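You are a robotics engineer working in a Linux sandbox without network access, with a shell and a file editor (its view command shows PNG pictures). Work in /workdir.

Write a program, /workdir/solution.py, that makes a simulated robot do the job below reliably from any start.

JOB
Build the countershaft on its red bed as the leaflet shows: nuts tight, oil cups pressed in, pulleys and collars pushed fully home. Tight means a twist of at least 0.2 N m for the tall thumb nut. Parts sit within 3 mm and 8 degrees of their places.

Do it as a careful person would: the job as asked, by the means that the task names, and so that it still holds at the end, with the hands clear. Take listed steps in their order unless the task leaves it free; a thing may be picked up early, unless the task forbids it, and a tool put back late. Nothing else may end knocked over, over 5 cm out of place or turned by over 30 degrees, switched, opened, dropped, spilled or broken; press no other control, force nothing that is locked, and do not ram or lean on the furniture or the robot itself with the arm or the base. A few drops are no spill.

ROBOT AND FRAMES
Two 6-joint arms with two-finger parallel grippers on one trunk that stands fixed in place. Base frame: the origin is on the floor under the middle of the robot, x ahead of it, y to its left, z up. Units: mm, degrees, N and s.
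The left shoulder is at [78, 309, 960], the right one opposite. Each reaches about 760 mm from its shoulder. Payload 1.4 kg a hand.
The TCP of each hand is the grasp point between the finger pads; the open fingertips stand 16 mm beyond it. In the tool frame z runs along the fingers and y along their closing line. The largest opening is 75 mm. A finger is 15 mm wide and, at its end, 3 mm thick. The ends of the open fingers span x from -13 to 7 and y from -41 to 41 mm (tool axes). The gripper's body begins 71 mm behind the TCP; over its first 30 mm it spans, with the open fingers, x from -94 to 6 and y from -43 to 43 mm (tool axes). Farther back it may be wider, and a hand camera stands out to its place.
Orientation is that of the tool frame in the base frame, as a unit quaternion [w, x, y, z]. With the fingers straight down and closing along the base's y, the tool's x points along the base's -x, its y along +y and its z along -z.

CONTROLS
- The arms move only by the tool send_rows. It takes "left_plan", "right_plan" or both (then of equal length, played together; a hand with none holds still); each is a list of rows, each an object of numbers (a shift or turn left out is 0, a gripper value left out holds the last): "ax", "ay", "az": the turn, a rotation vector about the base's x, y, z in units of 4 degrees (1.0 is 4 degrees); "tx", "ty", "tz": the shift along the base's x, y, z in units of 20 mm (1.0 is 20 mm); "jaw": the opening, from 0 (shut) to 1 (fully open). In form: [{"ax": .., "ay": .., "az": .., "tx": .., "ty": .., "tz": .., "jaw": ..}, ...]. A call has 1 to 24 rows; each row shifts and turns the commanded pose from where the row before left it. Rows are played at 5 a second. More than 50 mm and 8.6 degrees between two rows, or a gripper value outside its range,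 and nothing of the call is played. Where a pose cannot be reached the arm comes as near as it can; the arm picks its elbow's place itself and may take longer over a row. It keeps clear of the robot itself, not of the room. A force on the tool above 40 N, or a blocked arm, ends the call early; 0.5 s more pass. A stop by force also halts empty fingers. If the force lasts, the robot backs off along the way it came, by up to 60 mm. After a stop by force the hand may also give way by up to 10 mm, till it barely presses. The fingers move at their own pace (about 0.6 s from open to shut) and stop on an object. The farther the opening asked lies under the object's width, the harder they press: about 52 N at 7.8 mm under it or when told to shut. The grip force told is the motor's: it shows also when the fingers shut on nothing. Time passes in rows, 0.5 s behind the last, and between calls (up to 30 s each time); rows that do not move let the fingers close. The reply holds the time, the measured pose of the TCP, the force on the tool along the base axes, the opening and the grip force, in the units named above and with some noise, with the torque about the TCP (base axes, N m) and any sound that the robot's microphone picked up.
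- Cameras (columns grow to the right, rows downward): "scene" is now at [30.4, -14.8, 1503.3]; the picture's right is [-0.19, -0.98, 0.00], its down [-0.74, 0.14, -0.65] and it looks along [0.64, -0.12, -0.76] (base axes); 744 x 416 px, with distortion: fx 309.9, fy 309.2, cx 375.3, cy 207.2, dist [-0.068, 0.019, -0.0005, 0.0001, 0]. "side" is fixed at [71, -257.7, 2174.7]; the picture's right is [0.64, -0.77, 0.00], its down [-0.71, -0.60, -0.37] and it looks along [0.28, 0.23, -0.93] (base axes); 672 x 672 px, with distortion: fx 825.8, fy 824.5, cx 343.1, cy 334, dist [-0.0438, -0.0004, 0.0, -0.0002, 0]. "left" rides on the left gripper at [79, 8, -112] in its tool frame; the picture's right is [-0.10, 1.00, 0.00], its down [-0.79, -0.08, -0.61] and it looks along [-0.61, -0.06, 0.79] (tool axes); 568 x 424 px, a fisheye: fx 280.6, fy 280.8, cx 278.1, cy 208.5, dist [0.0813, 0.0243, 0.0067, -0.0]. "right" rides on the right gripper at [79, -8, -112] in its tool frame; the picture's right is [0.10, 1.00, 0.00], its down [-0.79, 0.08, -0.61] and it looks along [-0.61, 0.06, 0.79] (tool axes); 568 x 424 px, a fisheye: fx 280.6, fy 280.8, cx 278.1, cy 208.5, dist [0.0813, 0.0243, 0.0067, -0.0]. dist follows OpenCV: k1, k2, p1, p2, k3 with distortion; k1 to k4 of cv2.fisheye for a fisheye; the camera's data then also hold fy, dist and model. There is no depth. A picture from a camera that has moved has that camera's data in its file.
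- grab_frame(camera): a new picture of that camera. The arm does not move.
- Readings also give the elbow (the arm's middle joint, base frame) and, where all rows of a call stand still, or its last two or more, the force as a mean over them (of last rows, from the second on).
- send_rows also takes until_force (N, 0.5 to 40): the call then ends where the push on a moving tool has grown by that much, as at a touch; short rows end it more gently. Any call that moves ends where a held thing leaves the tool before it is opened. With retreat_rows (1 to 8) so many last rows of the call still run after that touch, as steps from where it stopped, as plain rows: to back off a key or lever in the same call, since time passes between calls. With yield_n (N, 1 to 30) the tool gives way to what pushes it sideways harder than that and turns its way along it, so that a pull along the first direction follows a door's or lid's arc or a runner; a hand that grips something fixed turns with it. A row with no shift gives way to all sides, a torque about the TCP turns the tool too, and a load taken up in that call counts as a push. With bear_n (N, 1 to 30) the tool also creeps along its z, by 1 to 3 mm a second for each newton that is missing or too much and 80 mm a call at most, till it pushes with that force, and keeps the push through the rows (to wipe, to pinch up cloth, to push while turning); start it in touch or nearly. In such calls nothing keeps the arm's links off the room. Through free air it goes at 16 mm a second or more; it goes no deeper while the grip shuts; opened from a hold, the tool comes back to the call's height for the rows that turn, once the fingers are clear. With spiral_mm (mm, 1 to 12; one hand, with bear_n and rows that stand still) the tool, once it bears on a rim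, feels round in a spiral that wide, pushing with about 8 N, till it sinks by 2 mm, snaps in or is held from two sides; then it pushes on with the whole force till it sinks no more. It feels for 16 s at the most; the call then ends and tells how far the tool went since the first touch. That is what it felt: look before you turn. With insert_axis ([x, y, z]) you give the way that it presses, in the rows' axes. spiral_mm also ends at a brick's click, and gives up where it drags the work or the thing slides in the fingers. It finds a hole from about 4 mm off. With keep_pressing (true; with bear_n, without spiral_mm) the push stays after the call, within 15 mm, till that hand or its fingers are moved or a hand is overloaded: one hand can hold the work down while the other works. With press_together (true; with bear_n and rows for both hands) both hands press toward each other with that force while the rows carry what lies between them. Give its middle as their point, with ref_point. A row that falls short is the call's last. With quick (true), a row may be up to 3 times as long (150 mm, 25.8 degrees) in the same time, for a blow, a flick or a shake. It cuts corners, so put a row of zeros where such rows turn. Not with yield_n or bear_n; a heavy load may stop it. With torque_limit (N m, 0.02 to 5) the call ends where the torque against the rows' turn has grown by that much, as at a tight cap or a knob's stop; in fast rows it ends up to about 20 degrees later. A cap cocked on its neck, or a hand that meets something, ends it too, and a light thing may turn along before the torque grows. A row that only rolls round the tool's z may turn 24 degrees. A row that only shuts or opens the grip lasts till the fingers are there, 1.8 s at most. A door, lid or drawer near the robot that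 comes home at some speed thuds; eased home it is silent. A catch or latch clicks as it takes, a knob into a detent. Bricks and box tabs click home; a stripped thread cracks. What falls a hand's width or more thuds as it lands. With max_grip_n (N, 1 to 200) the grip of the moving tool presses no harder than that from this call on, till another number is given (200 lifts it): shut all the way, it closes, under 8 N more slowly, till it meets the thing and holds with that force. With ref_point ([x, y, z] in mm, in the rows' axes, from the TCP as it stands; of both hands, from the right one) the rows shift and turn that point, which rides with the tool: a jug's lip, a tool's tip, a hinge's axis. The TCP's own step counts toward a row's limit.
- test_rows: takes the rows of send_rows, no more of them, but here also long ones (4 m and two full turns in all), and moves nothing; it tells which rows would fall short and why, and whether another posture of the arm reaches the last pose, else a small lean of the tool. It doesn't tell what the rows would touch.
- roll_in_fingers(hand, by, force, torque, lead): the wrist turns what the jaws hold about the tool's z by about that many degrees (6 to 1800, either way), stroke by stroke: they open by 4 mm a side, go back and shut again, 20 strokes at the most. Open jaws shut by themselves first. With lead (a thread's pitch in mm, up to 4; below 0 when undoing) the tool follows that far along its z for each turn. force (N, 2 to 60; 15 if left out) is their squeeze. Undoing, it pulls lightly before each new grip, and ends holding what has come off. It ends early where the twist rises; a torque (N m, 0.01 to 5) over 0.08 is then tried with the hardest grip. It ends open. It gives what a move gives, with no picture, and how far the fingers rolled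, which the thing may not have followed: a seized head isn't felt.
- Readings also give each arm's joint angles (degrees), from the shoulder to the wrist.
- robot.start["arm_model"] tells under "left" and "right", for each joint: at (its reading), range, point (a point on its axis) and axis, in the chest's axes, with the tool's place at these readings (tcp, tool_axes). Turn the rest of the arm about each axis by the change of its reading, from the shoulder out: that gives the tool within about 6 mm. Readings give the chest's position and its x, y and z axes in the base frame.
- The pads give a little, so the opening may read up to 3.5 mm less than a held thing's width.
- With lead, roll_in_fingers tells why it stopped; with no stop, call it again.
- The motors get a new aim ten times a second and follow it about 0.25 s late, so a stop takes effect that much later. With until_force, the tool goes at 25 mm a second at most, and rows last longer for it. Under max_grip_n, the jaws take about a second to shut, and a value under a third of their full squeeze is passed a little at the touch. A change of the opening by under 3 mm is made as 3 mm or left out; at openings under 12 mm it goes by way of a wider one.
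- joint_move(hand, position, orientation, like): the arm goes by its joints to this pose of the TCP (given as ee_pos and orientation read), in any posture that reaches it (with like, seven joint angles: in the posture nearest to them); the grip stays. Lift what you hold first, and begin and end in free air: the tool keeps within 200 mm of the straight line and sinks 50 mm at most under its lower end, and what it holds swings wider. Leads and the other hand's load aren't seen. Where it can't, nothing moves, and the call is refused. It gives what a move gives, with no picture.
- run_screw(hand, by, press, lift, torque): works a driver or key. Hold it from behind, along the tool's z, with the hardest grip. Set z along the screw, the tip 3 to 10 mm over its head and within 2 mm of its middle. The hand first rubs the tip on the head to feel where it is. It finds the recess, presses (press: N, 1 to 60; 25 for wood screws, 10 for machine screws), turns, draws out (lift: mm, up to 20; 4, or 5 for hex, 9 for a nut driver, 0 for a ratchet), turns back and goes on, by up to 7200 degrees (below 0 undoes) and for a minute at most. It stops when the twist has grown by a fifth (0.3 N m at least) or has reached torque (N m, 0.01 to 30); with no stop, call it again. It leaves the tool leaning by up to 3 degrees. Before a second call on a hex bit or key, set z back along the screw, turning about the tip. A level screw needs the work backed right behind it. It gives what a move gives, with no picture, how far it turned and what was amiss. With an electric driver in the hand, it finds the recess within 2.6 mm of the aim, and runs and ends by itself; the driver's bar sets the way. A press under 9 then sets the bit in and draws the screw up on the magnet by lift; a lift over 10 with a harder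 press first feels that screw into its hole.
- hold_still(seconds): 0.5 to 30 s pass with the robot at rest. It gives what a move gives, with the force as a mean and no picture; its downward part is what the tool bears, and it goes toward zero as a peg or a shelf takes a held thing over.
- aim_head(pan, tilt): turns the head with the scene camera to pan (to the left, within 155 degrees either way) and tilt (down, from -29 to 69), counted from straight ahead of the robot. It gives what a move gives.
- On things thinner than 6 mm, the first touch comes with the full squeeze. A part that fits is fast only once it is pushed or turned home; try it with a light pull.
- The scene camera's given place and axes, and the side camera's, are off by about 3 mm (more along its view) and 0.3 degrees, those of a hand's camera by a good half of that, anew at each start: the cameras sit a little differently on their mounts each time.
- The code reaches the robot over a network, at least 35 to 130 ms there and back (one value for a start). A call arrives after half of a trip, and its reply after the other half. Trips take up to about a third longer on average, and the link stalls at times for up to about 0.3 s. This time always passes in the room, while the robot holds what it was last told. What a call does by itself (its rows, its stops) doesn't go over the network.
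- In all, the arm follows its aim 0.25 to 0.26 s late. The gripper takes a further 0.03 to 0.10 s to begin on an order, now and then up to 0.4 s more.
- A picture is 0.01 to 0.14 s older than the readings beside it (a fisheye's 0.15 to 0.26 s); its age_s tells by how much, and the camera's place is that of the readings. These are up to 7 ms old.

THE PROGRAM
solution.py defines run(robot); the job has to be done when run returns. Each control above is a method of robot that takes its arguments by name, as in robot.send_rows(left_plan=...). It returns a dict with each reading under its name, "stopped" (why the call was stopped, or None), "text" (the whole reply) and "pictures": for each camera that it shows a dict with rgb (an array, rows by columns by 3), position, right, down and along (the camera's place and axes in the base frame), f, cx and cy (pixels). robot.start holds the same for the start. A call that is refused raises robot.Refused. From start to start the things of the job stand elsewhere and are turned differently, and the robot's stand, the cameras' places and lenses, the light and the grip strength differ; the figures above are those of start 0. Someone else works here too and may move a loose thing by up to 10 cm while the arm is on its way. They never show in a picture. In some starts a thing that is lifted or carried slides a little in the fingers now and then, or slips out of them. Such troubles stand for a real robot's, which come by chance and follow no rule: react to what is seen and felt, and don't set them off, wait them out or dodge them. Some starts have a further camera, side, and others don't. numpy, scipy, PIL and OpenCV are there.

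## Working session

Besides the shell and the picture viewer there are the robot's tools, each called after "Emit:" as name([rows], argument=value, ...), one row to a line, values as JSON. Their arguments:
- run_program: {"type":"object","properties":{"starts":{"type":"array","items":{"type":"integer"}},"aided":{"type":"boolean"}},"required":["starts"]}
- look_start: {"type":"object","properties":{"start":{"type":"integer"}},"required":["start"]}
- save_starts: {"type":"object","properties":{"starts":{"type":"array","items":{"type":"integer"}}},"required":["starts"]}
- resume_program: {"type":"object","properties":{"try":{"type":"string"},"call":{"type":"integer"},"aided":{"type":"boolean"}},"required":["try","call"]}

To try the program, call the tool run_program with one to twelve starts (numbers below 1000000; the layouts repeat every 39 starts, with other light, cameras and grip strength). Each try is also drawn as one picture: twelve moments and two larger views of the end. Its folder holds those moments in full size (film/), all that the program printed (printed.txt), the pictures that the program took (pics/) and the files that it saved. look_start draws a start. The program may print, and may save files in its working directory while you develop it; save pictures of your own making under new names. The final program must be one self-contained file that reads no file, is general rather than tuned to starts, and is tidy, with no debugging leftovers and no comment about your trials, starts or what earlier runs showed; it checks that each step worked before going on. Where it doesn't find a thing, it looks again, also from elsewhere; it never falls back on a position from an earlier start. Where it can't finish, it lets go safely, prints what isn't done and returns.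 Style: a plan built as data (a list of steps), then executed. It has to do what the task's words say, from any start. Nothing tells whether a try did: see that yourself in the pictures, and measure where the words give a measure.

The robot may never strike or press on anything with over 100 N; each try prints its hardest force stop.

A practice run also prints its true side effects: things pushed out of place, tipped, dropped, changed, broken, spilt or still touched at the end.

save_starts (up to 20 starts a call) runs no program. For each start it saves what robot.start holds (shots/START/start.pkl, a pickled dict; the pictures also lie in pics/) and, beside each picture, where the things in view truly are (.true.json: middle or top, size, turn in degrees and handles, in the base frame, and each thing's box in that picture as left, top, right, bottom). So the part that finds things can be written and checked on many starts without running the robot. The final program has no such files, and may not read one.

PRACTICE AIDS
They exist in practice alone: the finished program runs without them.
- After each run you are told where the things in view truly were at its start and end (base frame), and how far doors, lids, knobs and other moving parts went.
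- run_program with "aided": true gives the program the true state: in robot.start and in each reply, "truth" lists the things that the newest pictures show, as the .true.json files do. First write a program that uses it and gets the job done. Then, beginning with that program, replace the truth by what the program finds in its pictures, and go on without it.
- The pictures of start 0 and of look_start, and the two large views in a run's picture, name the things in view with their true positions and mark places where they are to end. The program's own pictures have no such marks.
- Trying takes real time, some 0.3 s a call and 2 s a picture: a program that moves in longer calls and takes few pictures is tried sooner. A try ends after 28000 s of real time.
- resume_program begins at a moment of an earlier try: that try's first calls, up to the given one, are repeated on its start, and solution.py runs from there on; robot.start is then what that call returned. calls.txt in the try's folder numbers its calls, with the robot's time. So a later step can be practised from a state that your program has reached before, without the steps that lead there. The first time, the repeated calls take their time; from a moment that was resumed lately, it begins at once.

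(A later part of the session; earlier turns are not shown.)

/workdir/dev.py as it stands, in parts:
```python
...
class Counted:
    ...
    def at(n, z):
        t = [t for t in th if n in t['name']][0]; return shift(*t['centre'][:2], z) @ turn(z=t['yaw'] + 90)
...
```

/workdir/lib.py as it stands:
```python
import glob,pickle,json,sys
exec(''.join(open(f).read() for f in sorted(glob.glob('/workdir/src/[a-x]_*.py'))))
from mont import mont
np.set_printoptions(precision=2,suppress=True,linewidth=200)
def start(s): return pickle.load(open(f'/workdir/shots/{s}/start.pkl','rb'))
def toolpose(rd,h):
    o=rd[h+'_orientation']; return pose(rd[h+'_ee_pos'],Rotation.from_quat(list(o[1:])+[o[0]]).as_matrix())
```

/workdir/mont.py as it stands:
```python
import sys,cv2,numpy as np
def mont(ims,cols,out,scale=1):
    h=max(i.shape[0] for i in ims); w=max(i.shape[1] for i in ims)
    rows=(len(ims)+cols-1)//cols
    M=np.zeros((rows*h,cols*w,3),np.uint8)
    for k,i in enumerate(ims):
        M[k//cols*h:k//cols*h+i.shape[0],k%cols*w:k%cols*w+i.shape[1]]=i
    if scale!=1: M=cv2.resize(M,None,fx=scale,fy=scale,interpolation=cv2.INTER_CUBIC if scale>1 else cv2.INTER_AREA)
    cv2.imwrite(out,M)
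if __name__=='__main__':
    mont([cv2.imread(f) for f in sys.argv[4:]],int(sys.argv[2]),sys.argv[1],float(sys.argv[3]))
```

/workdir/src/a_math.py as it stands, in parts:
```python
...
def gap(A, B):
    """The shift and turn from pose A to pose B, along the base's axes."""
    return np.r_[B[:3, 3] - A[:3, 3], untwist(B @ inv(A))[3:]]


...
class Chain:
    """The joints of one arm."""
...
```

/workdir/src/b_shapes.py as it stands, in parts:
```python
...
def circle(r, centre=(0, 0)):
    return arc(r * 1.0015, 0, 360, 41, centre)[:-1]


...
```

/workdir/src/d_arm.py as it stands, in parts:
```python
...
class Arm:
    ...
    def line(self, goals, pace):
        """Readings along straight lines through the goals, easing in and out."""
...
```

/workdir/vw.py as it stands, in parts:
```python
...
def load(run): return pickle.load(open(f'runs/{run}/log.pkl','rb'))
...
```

Emit:
run_program(starts=[0,101,202])

```text
start 0: the program ran to its end; ended at 163 s after 149 calls; force stops 0; side effects: none; picture: runs/011_start0/film.png
truly, at the start (base frame, mm): countershaft bed middle [587.0, 4.0, 786.0], turned -92.0 degrees; bearing shell middle [465.0, 212.0, 765.0], turned -90.0 degrees; bearing shell middle [530.0, 212.0, 761.0], turned -90.0 degrees; bearing cap middle [615.0, 212.0, 765.0], turned -90.0 degrees; bearing shell middle [465.0, -152.0, 765.0], turned -90.0 degrees; bearing shell middle [530.0, -152.0, 761.0], turned -90.0 degrees; bearing cap middle [615.0, -152.0, 765.0], turned -90.0 degrees; stepped countershaft middle [479.0, 27.0, 774.0], turned -87.0 degrees; brass spacer ring middle [465.0, 348.0, 765.0], turned -90.0 degrees; vee pulley middle [551.0, 348.0, 781.0], turned -90.0 degrees; black stop collar middle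 [636.0, 348.0, 767.0], turned -90.0 degrees; flanged belt pulley middle [499.0, -288.0, 779.0], turned -90.0 degrees; black stop collar middle [600.0, -288.0, 767.0], turned -90.0 degrees; tall thumb nut middle [465.0, 280.0, 766.0], turned -90.0 degrees; tall thumb nut middle [530.0, 280.0, 766.0], turned -90.0 degrees; oil cup middle [615.0, 280.0, 769.0], turned -90.0 degrees
truly, at the end (base frame, mm): countershaft bed middle [587.0, 4.0, 786.0], turned -92.0 degrees; bearing shell middle [465.0, 212.0, 765.0], turned -90.0 degrees; bearing shell middle [530.0, 212.0, 761.0], turned -90.0 degrees; bearing cap middle [615.0, 212.0, 765.0], turned -90.0 degrees; bearing shell middle [465.0, -152.0, 765.0], turned -90.0 degrees; bearing shell middle [530.0, -152.0, 761.0], turned -90.0 degrees; bearing cap middle [615.0, -152.0, 765.0], turned -90.0 degrees; stepped countershaft middle [479.0, 27.0, 774.0], turned -87.0 degrees; brass spacer ring middle [465.0, 348.0, 765.0], turned -90.0 degrees; vee pulley middle [551.0, 348.0, 781.0], turned -90.0 degrees; black stop collar middle [636.0, 348.0, 767.0], turned -90.0 degrees; flanged belt pulley middle [499.0, -288.0, 779.0], turned -90.0 degrees; black stop collar middle [600.0, -288.0, 767.0], turned -90.0 degrees; tall thumb nut middle [465.0, 280.0, 766.0], turned -90.0 degrees; tall thumb nut middle [530.0, 280.0, 766.0], turned -90.0 degrees; oil cup middle [615.0, 280.0, 769.0], turned -90.0 degrees
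[ 0.    0.18 -0.33  0.64  0.21  0.16] [0.18 1.4  0.43 0.52 0.26 0.3 ]
97.2604763507843

start 101: the program ran to its end; ended at 160 s after 149 calls; force stops 0; side effects: none; picture: runs/011_start101/film.png
truly, at the start (base frame, mm): countershaft bed middle [609.0, 7.0, 786.0], turned -83.0 degrees; bearing shell middle [465.0, 212.0, 765.0], turned -90.0 degrees; bearing shell middle [530.0, 212.0, 761.0], turned -90.0 degrees; bearing cap middle [615.0, 212.0, 765.0], turned -90.0 degrees; bearing shell middle [468.0, -152.0, 765.0], turned -91.0 degrees; bearing shell middle [533.0, -153.0, 761.0], turned -91.0 degrees; bearing cap middle [618.0, -154.0, 765.0], turned -91.0 degrees; stepped countershaft middle [495.0, 34.0, 774.0], turned -89.0 degrees; brass spacer ring middle [465.0, 348.0, 765.0], turned -90.0 degrees; vee pulley middle [551.0, 348.0, 781.0], turned -90.0 degrees; black stop collar middle [636.0, 348.0, 767.0], turned -90.0 degrees; flanged belt pulley middle [500.0, -288.0, 779.0], turned -91.0 degrees; black stop collar middle [601.0, -290.0, 767.0], turned -91.0 degrees; tall thumb nut middle [465.0, 280.0, 766.0], turned -90.0 degrees; tall thumb nut middle [530.0, 280.0, 766.0], turned -90.0 degrees; oil cup middle [615.0, 280.0, 769.0], turned -90.0 degrees
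truly, at the end (base frame, mm): countershaft bed middle [609.0, 7.0, 786.0], turned -83.0 degrees; bearing shell middle [465.0, 212.0, 765.0], turned -90.0 degrees; bearing shell middle [530.0, 212.0, 761.0], turned -90.0 degrees; bearing cap middle [615.0, 212.0, 765.0], turned -90.0 degrees; bearing shell middle [468.0, -152.0, 765.0], turned -91.0 degrees; bearing shell middle [533.0, -153.0, 761.0], turned -91.0 degrees; bearing cap middle [618.0, -154.0, 765.0], turned -91.0 degrees; stepped countershaft middle [495.0, 34.0, 774.0], turned -89.0 degrees; brass spacer ring middle [465.0, 348.0, 765.0], turned -90.0 degrees; vee pulley middle [551.0, 348.0, 781.0], turned -90.0 degrees; black stop collar middle [636.0, 348.0, 767.0], turned -90.0 degrees; flanged belt pulley middle [500.0, -288.0, 779.0], turned -91.0 degrees; black stop collar middle [601.0, -290.0, 767.0], turned -91.0 degrees; tall thumb nut middle [465.0, 280.0, 766.0], turned -90.0 degrees; tall thumb nut middle [530.0, 280.0, 766.0], turned -90.0 degrees; oil cup middle [615.0, 280.0, 769.0], turned -90.0 degrees
[-0.    0.05 -0.25  0.2   0.03  0.07] [0.25 1.16 0.85 0.31 0.33 0.41]
97.98769950866699

start 202: the program ran to its end; ended at 162 s after 149 calls; force stops 0; side effects: none; picture: runs/011_start202/film.png
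truly, at the start (base frame, mm): countershaft bed middle [629.0, 14.0, 786.0], turned -110.0 degrees; bearing shell middle [465.0, 212.0, 765.0], turned -90.0 degrees; bearing shell middle [530.0, 212.0, 761.0], turned -90.0 degrees; bearing cap middle [615.0, 212.0, 765.0], turned -90.0 degrees; bearing shell middle [465.0, -152.0, 765.0], turned -90.0 degrees; bearing shell middle [530.0, -152.0, 761.0], turned -90.0 degrees; bearing cap middle [615.0, -152.0, 765.0], turned -90.0 degrees; stepped countershaft middle [490.0, 26.0, 774.0], turned -84.0 degrees; brass spacer ring middle [465.0, 348.0, 765.0], turned -90.0 degrees; vee pulley middle [551.0, 348.0, 781.0], turned -90.0 degrees; black stop collar middle [636.0, 348.0, 767.0], turned -90.0 degrees; flanged belt pulley middle [499.0, -288.0, 779.0], turned -90.0 degrees; black stop collar middle [600.0, -288.0, 767.0], turned -90.0 degrees; tall thumb nut middle [465.0, 280.0, 766.0], turned -90.0 degrees; tall thumb nut middle [530.0, 280.0, 766.0], turned -90.0 degrees; oil cup middle [615.0, 280.0, 769.0], turned -90.0 degrees
truly, at the end (base frame, mm): countershaft bed middle [629.0, 14.0, 786.0], turned -110.0 degrees; bearing shell middle [465.0, 212.0, 765.0], turned -90.0 degrees; bearing shell middle [530.0, 212.0, 761.0], turned -90.0 degrees; bearing cap middle [615.0, 212.0, 765.0], turned -90.0 degrees; bearing shell middle [465.0, -152.0, 765.0], turned -90.0 degrees; bearing shell middle [530.0, -152.0, 761.0], turned -90.0 degrees; bearing cap middle [615.0, -152.0, 765.0], turned -90.0 degrees; stepped countershaft middle [490.0, 26.0, 774.0], turned -84.0 degrees; brass spacer ring middle [465.0, 348.0, 765.0], turned -90.0 degrees; vee pulley middle [551.0, 348.0, 781.0], turned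 -90.0 degrees; black stop collar middle [636.0, 348.0, 767.0], turned -90.0 degrees; flanged belt pulley middle [499.0, -288.0, 779.0], turned -90.0 degrees; black stop collar middle [600.0, -288.0, 767.0], turned -90.0 degrees; tall thumb nut middle [465.0, 280.0, 766.0], turned -90.0 degrees; tall thumb nut middle [530.0, 280.0, 766.0], turned -90.0 degrees; oil cup middle [615.0, 280.0, 769.0], turned -90.0 degrees
[ 0.13 -1.1   1.77 -1.2   0.02  0.09] [0.22 0.72 0.66 0.1  0.43 0.4 ]
97.33271908760071
```

```bash
cd /workdir; ls runs
```

```text
003_start5
004_start0
005_start0
006_start0
007_start0
008_start0
009_start0
010_start0
011_start0
011_start101
011_start202
```

```bash
cd /workdir && cat > t.py <<'E'
from lib import *
def plot(x,y,c,xr,yr,t):
    im=np.full((300,380,3),255,np.uint8); P=np.c_[190+x/xr*180,150-y/yr*140].astype(int)
    for v in np.arange(-2,2.01,.5): cv2.line(im,(int(190+v/xr*180),0),(int(190+v/xr*180),300),(220,220,220)); cv2.line(im,(0,int(150-v/yr*140)),(380,int(150-v/yr*140)),(220,220,220))
    for k in range(len(P)): cv2.circle(im,tuple(P[k]),3,(0,0,255) if c[k] else (0,120,0),-1)
    cv2.putText(im,t,(3,14),0,.5,(0,0,0)); return im
ims=[]
for s in (0,101,202):
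    L=pickle.load(open(f'runs/011_start{s}/L.pkl','rb')); ch=Chain(start(0),'left')
    mid=((L[4][1]-L[4][2])+(L[5][1]-L[5][2]))/2
    for i,(t,o,q) in enumerate(L):
        if t=='toggle': print(t,q-L[6][2])
        if t in('up','dn'): print(t,o-q-mid)
        if t=='peck': print(t,ch.at(q)[:3,3]-ch.at(o)[:3,3])
    for j in range(5):
        I=[i for i,l in enumerate(L) if l[0]==j]
        x=np.array([L[i][1][j]-L[i-1][2][j]-mid[j] for i in I]); y=np.array([L[i][2][j]-L[i-1][2][j] for i in I]); prev=np.array([L[i-1][1][j]-L[i-1][2][j]-mid[j] for i in I])
        print(j,'others',np.abs([L[i][2]-L[i-1][2] for i in I]).mean(0))
        ims.append(plot(x,y,prev*x>0,(1,2.2,1.8,1.5,1.2)[j],1.2,f's{s} j{j} dq vs step'))
mont(ims,5,'v/a.png')
E
python3 t.py
```

```text
up [-0.26 -1.1  -1.41 -0.38 -0.48 -0.39]
dn [ 0.27  1.05  0.8  -0.25  0.22  0.3 ]
up [-0.25 -1.68 -0.22 -1.27 -0.67 -0.6 ]
dn [ 0.26  1.18  0.57 -0.2   0.23  0.33]
up [-0.18 -1.4   0.43 -0.52 -0.26 -0.3 ]
dn [ 0.18  1.4  -0.43  0.52  0.26  0.3 ]
toggle [0. 0. 0. 0. 0. 0.]
toggle [ 0.05  0.22 -0.35  0.93  0.1   0.01]
toggle [ 0.11  0.09 -0.54  1.17  0.14  0.  ]
toggle [ 0.09  0.15 -0.52  1.54  0.2  -0.02]
toggle [ 0.1   0.2  -1.16  2.44  0.12  0.01]
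peck [-0.29  0.66  5.37]
peck [0.35 0.73 8.48]
peck [0.6  1.01 6.94]
peck [0.2  0.35 5.1 ]
peck [0.15 0.35 6.15]
peck [0.09 0.53 4.84]
0 others [0.12 0.03 0.06 0.06 0.01 0.02]
1 others [0.04 0.41 0.13 0.19 0.03 0.02]
2 others [0.04 0.03 0.51 0.23 0.02 0.01]
3 others [0.02 0.02 0.09 0.3  0.01 0.01]
4 others [0.02 0.02 0.04 0.11 0.26 0.02]
up [-0.32 -1.49 -0.98 -0.24 -0.47 -0.49]
dn [0.34 1.37 0.51 0.47 0.45 0.42]
up [-0.36 -1.6  -0.45 -0.71 -0.39 -0.41]
dn [0.38 1.21 0.45 0.4  0.42 0.56]
up [-0.25 -1.16 -0.85 -0.31 -0.33 -0.41]
dn [0.25 1.16 0.85 0.31 0.33 0.41]
toggle [0. 0. 0. 0. 0. 0.]
toggle [ 0.03 -0.    0.31 -0.16 -0.   -0.03]
toggle [-0.08 -0.06 -0.66  0.03 -0.01 -0.02]
toggle [-0.08 -0.04 -0.4  -0.06 -0.04 -0.04]
toggle [-0.1  -0.03 -0.79  0.56  0.01 -0.01]
peck [ -0.14   3.64 -10.65]
peck [ 0.29  3.27 -8.3 ]
peck [-0.09  3.47 -8.46]
peck [ -1.18   3.44 -10.65]
peck [-0.69  3.44 -9.97]
peck [-0.25  3.15 -8.62]
0 others [0.19 0.02 0.02 0.02 0.01 0.02]
1 others [0.02 0.33 0.13 0.14 0.02 0.01]
2 others [0.06 0.04 1.07 0.23 0.02 0.02]
3 others [0.03 0.02 0.16 0.22 0.02 0.02]
4 others [0.04 0.01 0.12 0.16 0.24 0.02]
up [-0.51 -0.02 -2.55  0.12 -0.26 -0.51]
dn [ 0.04  2.12 -1.24  1.71  0.15  0.21]
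up [-0.49 -0.56 -1.83  0.41 -0.37 -0.62]
dn [-0.02  3.2  -3.26  2.11  0.34  0.36]
up [-0.22 -0.72 -0.66  0.1  -0.43 -0.4 ]
dn [ 0.22  0.72  0.66 -0.1   0.43  0.4 ]
toggle [0. 0. 0. 0. 0. 0.]
toggle [ 0.01  0.03  0.13 -0.13  0.01  0.07]
toggle [-0.04 -0.04 -0.1   0.01 -0.03  0.06]
toggle [ 0.02 -0.08  0.79 -0.46  0.01  0.08]
toggle [ 0.02 -0.05  0.8  -0.47 -0.02  0.09]
peck [-1.29 -1.04 -1.52]
peck [-1.05 -1.15 -2.01]
peck [-0.25 -1.54  0.66]
peck [-1.17 -0.77 -2.68]
peck [-0.51 -1.38 -0.74]
peck [-0.09 -0.96 -0.75]
0 others [0.12 0.03 0.12 0.08 0.02 0.04]
1 others [0.03 0.12 0.14 0.15 0.02 0.02]
2 others [0.05 0.05 0.37 0.11 0.04 0.02]
3 others [0.02 0.02 0.08 0.18 0.01 0.02]
4 others [0.04 0.02 0.06 0.05 0.37 0.04]
```

View /workdir/v/a.png

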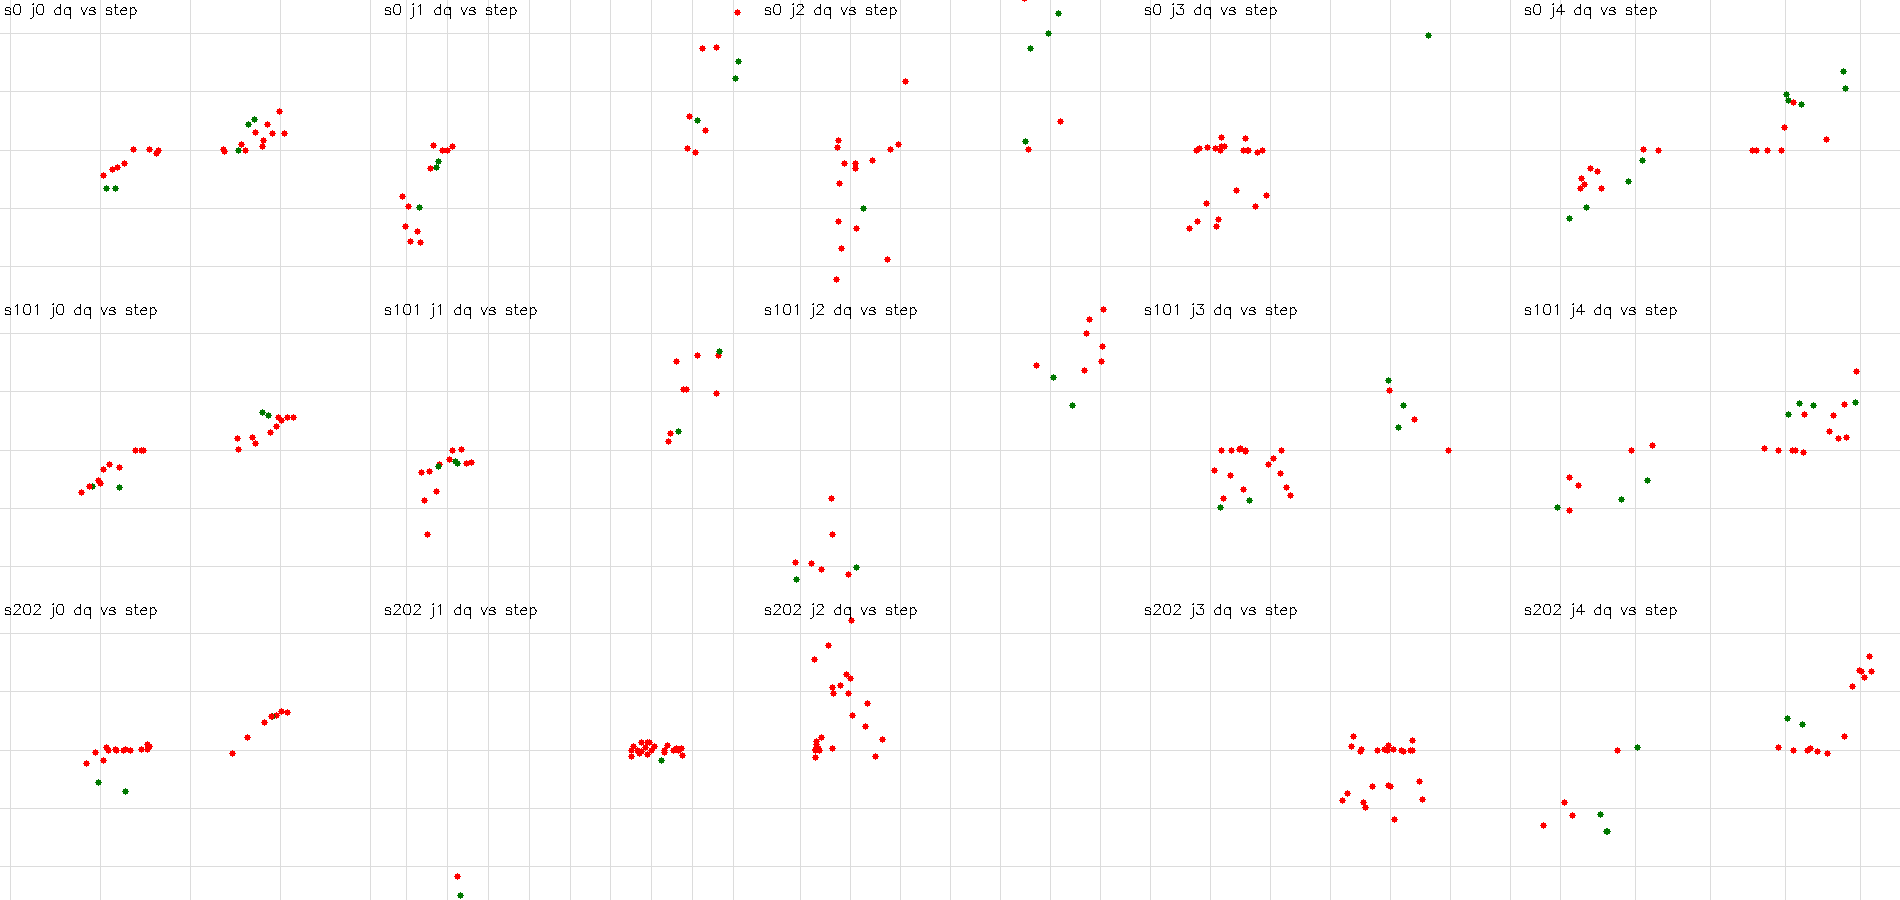

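```bash
cd /workdir && cat > t.py <<'E'
from lib import *
for s in (0,202):
    L=pickle.load(open(f'runs/011_start{s}/L.pkl','rb')); ch=Chain(start(0 if s==0 else 202%39),'left')
    print(L[0][1]); 
    for i,(t,o,q) in enumerate(L):
        if t in('up','dn'): print(t,gap(ch.at(q),ch.at(o)),o-q)
    for i,(t,o,q) in enumerate(L):
        if t in (2,3) and s==0: print(t,'do',(o-L[i-1][1])[1:4],'dq',(q-L[i-1][2])[1:4],'lag',(o-q)[1:4],'cart lag',gap(ch.at(q),ch.at(o))[[0,2,4]])
E
python3 t.py
```

```text
[ 23.81  54.    50.25  39.87 104.65  19.35]
up [ 7.21 -0.98 19.27 -1.03 -2.1  -0.08] [-0.26 -0.92 -1.74  0.26 -0.27 -0.23]
dn [ -4.72  -0.09 -15.88   0.86   1.78   0.34] [0.28 1.23 0.47 0.39 0.43 0.46]
up [ 6.41 -1.22 19.13 -1.16 -2.27 -0.37] [-0.24 -1.5  -0.55 -0.62 -0.46 -0.44]
dn [ -4.18  -0.16 -15.84   0.83   1.73   0.38] [0.27 1.36 0.24 0.44 0.44 0.49]
up [ 1.15  1.39 11.23 -0.35 -0.89  0.04] [-0.17 -1.22  0.11  0.13 -0.04 -0.14]
dn [ -3.09   0.43 -12.98   0.85   1.66   0.45] [ 0.18  1.57 -0.76  1.16  0.47  0.46]
2 do [0.   1.08 0.  ] dq [-0.01  0.24  0.13] lag [0.16 0.53 0.24] cart lag [-2.7  -5.15  0.82]
2 do [ 0.   -0.08  0.  ] dq [-0.01  0.01  0.01] lag [0.16 0.45 0.23] cart lag [-2.35 -4.68  0.73]
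2 do [ 0.   -1.65  0.  ] dq [ 0.03 -0.5  -0.  ] lag [ 0.14 -0.7   0.24] cart lag [ 1.48  2.61 -0.34]
2 do [ 0.   -0.76  0.  ] dq [ 0.06 -1.11  0.22] lag [ 0.08 -0.35  0.02] cart lag [ 1.22  1.48 -0.28]
2 do [0.   0.78 0.  ] dq [-0.02  0.07 -0.02] lag [0.1  0.36 0.04] cart lag [-1.6  -3.18  0.4 ]
2 do [0.   0.28 0.  ] dq [-0.06  1.37 -0.46] lag [ 0.15 -0.73  0.51] cart lag [ 0.54  2.17 -0.11]
2 do [0.   1.21 0.  ] dq [-0.1   0.87 -0.32] lag [ 0.25 -0.4   0.82] cart lag [-1.92 -1.42  0.58]
2 do [0.   1.05 0.  ] dq [0.02 1.   0.19] lag [ 0.23 -0.35  0.63] cart lag [-1.63 -1.12  0.41]
2 do [ 0.   -0.93  0.  ] dq [ 0.06 -0.16  0.16] lag [ 0.17 -1.12  0.47] cart lag [ 1.93  4.46 -0.51]
2 do [ 0.   -0.14  0.  ] dq [ 0.02 -0.67  0.22] lag [ 0.15 -0.59  0.25] cart lag [ 0.82  1.82 -0.25]
2 do [ 0.   -0.26  0.  ] dq [-0.06  0.04 -0.22] lag [ 0.2  -0.89  0.47] cart lag [ 1.2   2.73 -0.27]
2 do [ 0.   -0.39  0.  ] dq [ 0.04 -0.12  0.14] lag [ 0.16 -1.16  0.33] cart lag [ 2.63  5.04 -0.68]
2 do [ 0.   -0.29  0.  ] dq [-0.06  0.08 -0.18] lag [ 0.22 -1.53  0.51] cart lag [ 3.3   6.44 -0.8 ]
2 do [0.   0.75 0.  ] dq [ 0.    0.58 -0.42] lag [ 0.21 -1.36  0.94] cart lag [ 1.16  4.72 -0.27]
2 do [ 0.   -0.09  0.  ] dq [-0.03  0.02  0.05] lag [ 0.24 -1.47  0.89] cart lag [ 1.85  5.23 -0.39]
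2 do [0.   0.04 0.  ] dq [ 0.08 -0.29  0.16] lag [ 0.15 -1.14  0.73] cart lag [ 1.27  4.31 -0.31]
2 do [ 0.  -0.3  0. ] dq [-0.02 -0.62  0.3 ] lag [ 0.18 -0.83  0.43] cart lag [ 1.16  2.68 -0.28]
2 do [ 0.   -0.56  0.  ] dq [-0.   -0.11 -0.12] lag [ 0.18 -1.28  0.55] cart lag [ 2.41  5.21 -0.58]
2 do [0.   0.18 0.  ] dq [-0.   -0.09  0.11] lag [ 0.18 -1.01  0.44] cart lag [ 1.79  3.73 -0.43]
2 do [0.   0.08 0.  ] dq [ 0.01  0.   -0.  ] lag [ 0.17 -0.93  0.44] cart lag [ 1.51  3.32 -0.36]
2 do [ 0.   -0.48  0.  ] dq [ 0.01 -0.85  0.27] lag [ 0.17 -0.56  0.18] cart lag [ 1.29  1.61 -0.28]
2 do [ 0.   -0.39  0.  ] dq [ 0.01 -0.94  0.47] lag [ 0.16 -0.01 -0.29] cart lag [ 0.83 -0.88 -0.2 ]
2 do [0.   0.43 0.  ] dq [ 0.02  1.3  -0.83] lag [ 0.14 -0.89  0.54] cart lag [ 0.83  3.22 -0.27]
2 do [0.   1.65 0.  ] dq [-0.09  1.17  0.52] lag [ 0.23 -0.41  0.02] cart lag [ 1.08  0.31 -0.22]
3 do [ 0.   0.  -0.8] dq [-0.03  0.24 -0.46] lag [ 0.14 -0.62  0.07] cart lag [ 2.    2.36 -0.45]
3 do [ 0.    0.   -0.38] dq [-0.02 -0.18 -0.66] lag [ 0.16 -0.44  0.35] cart lag [ 0.48  0.64 -0.02]
3 do [ 0.    0.   -0.73] dq [ 0.05 -0.06  0.02] lag [ 0.11 -0.38 -0.4 ] cart lag [ 2.85  1.98 -0.68]
3 do [0.   0.   0.51] dq [-0.03  0.11 -0.39] lag [ 0.15 -0.49  0.51] cart lag [0.05 0.78 0.07]
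3 do [ 0.    0.   -0.74] dq [ 0.03 -0.05  0.03] lag [ 0.12 -0.44 -0.26] cart lag [ 2.57  2.13 -0.62]
3 do [ 0.    0.   -0.26] dq [ 0.01  0.03 -0.67] lag [ 0.1  -0.47  0.15] cart lag [ 1.16  1.7  -0.27]
3 do [ 0.    0.   -0.61] dq [-0.05 -0.04 -0.61] lag [ 0.16 -0.43  0.15] cart lag [ 1.04  0.95 -0.19]
3 do [ 0.    0.   -0.07] dq [0. 0. 0.] lag [ 0.16 -0.43  0.08] cart lag [ 1.27  1.07 -0.25]
3 do [0.   0.   1.39] dq [ 0.04 -0.09  0.99] lag [ 0.12 -0.34  0.48] cart lag [-0.46  0.17  0.16]
3 do [0.   0.   1.36] dq [-0.02 -0.18  1.56] lag [ 0.14 -0.16  0.28] cart lag [-0.34 -0.78  0.16]
3 do [ 0.    0.   -0.33] dq [ 0.04 -0.08  0.1 ] lag [ 0.11 -0.09 -0.15] cart lag [ 0.93 -0.17 -0.2 ]
3 do [0.   0.   0.11] dq [0. 0. 0.] lag [ 0.11 -0.09 -0.04] cart lag [ 0.55 -0.35 -0.1 ]
3 do [0.   0.   0.01] dq [0. 0. 0.] lag [ 0.11 -0.09 -0.03] cart lag [ 0.51 -0.37 -0.09]
3 do [0.   0.   0.07] dq [-0.04  0.06 -0.03] lag [ 0.15 -0.14  0.06] cart lag [ 0.18 -0.56 -0.02]
3 do [ 0.    0.   -0.35] dq [ 0.01  0.21 -0.6 ] lag [ 0.13 -0.35  0.31] cart lag [0.02 0.41 0.01]
3 do [ 0.    0.   -0.57] dq [ 0.04 -0.04  0.03] lag [ 0.1  -0.31 -0.29] cart lag [ 2.17  1.54 -0.54]
3 do [0.   0.   0.03] dq [0. 0. 0.] lag [ 0.1  -0.31 -0.27] cart lag [ 2.08  1.5  -0.51]
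3 do [0.   0.   0.19] dq [0. 0. 0.] lag [ 0.1  -0.31 -0.08] cart lag [ 1.4   1.17 -0.34]
3 do [ 0.    0.   -0.37] dq [ 0.02 -0.08  0.01] lag [ 0.07 -0.24 -0.46] cart lag [ 2.51  1.59 -0.65]
3 do [0.   0.   0.15] dq [-0.01  0.    0.01] lag [ 0.09 -0.24 -0.32] cart lag [ 2.06  1.25 -0.52]
3 do [0.   0.   0.19] dq [-0.06  0.22 -0.35] lag [ 0.15 -0.46  0.22] cart lag [ 0.75  1.07 -0.16]
3 do [ 0.    0.   -0.48] dq [ 0.04 -0.18  0.11] lag [ 0.11 -0.28 -0.37] cart lag [ 2.28  1.37 -0.57]
3 do [ 0.   0.  -0.1] dq [0. 0. 0.] lag [ 0.11 -0.28 -0.47] cart lag [ 2.62  1.55 -0.66]
3 do [0.   0.   0.49] dq [-0.05  0.28 -0.48] lag [ 0.16 -0.56  0.51] cart lag [-0.01  1.05  0.02]
[ 23.83  53.99  50.33  39.81 104.66  19.39]
up [ 9.09 -0.26 17.63 -1.13 -2.63 -0.09] [-0.38 -1.11 -0.78 -1.08 -0.24 -0.42]
dn [ -5.03   0.6  -14.56   0.77   1.84   0.16] [0.17 1.02 0.53 0.52 0.17 0.3 ]
up [ 5.95  0.76 18.06 -0.96 -2.16 -0.25] [-0.36 -1.66 -0.06 -0.78 -0.35 -0.53]
dn [  0.    -0.45 -13.19   0.59   1.28   0.45] [ 0.11  2.1  -1.49  0.91  0.36  0.45]
up [ 1.97 -0.84 13.03 -0.85 -1.52 -0.39] [-0.09 -1.81  1.11 -1.1  -0.41 -0.31]
dn [-4.41 -1.04 -8.84  0.33  0.55  0.29] [ 0.35 -0.38  2.43 -1.3   0.45  0.49]
```

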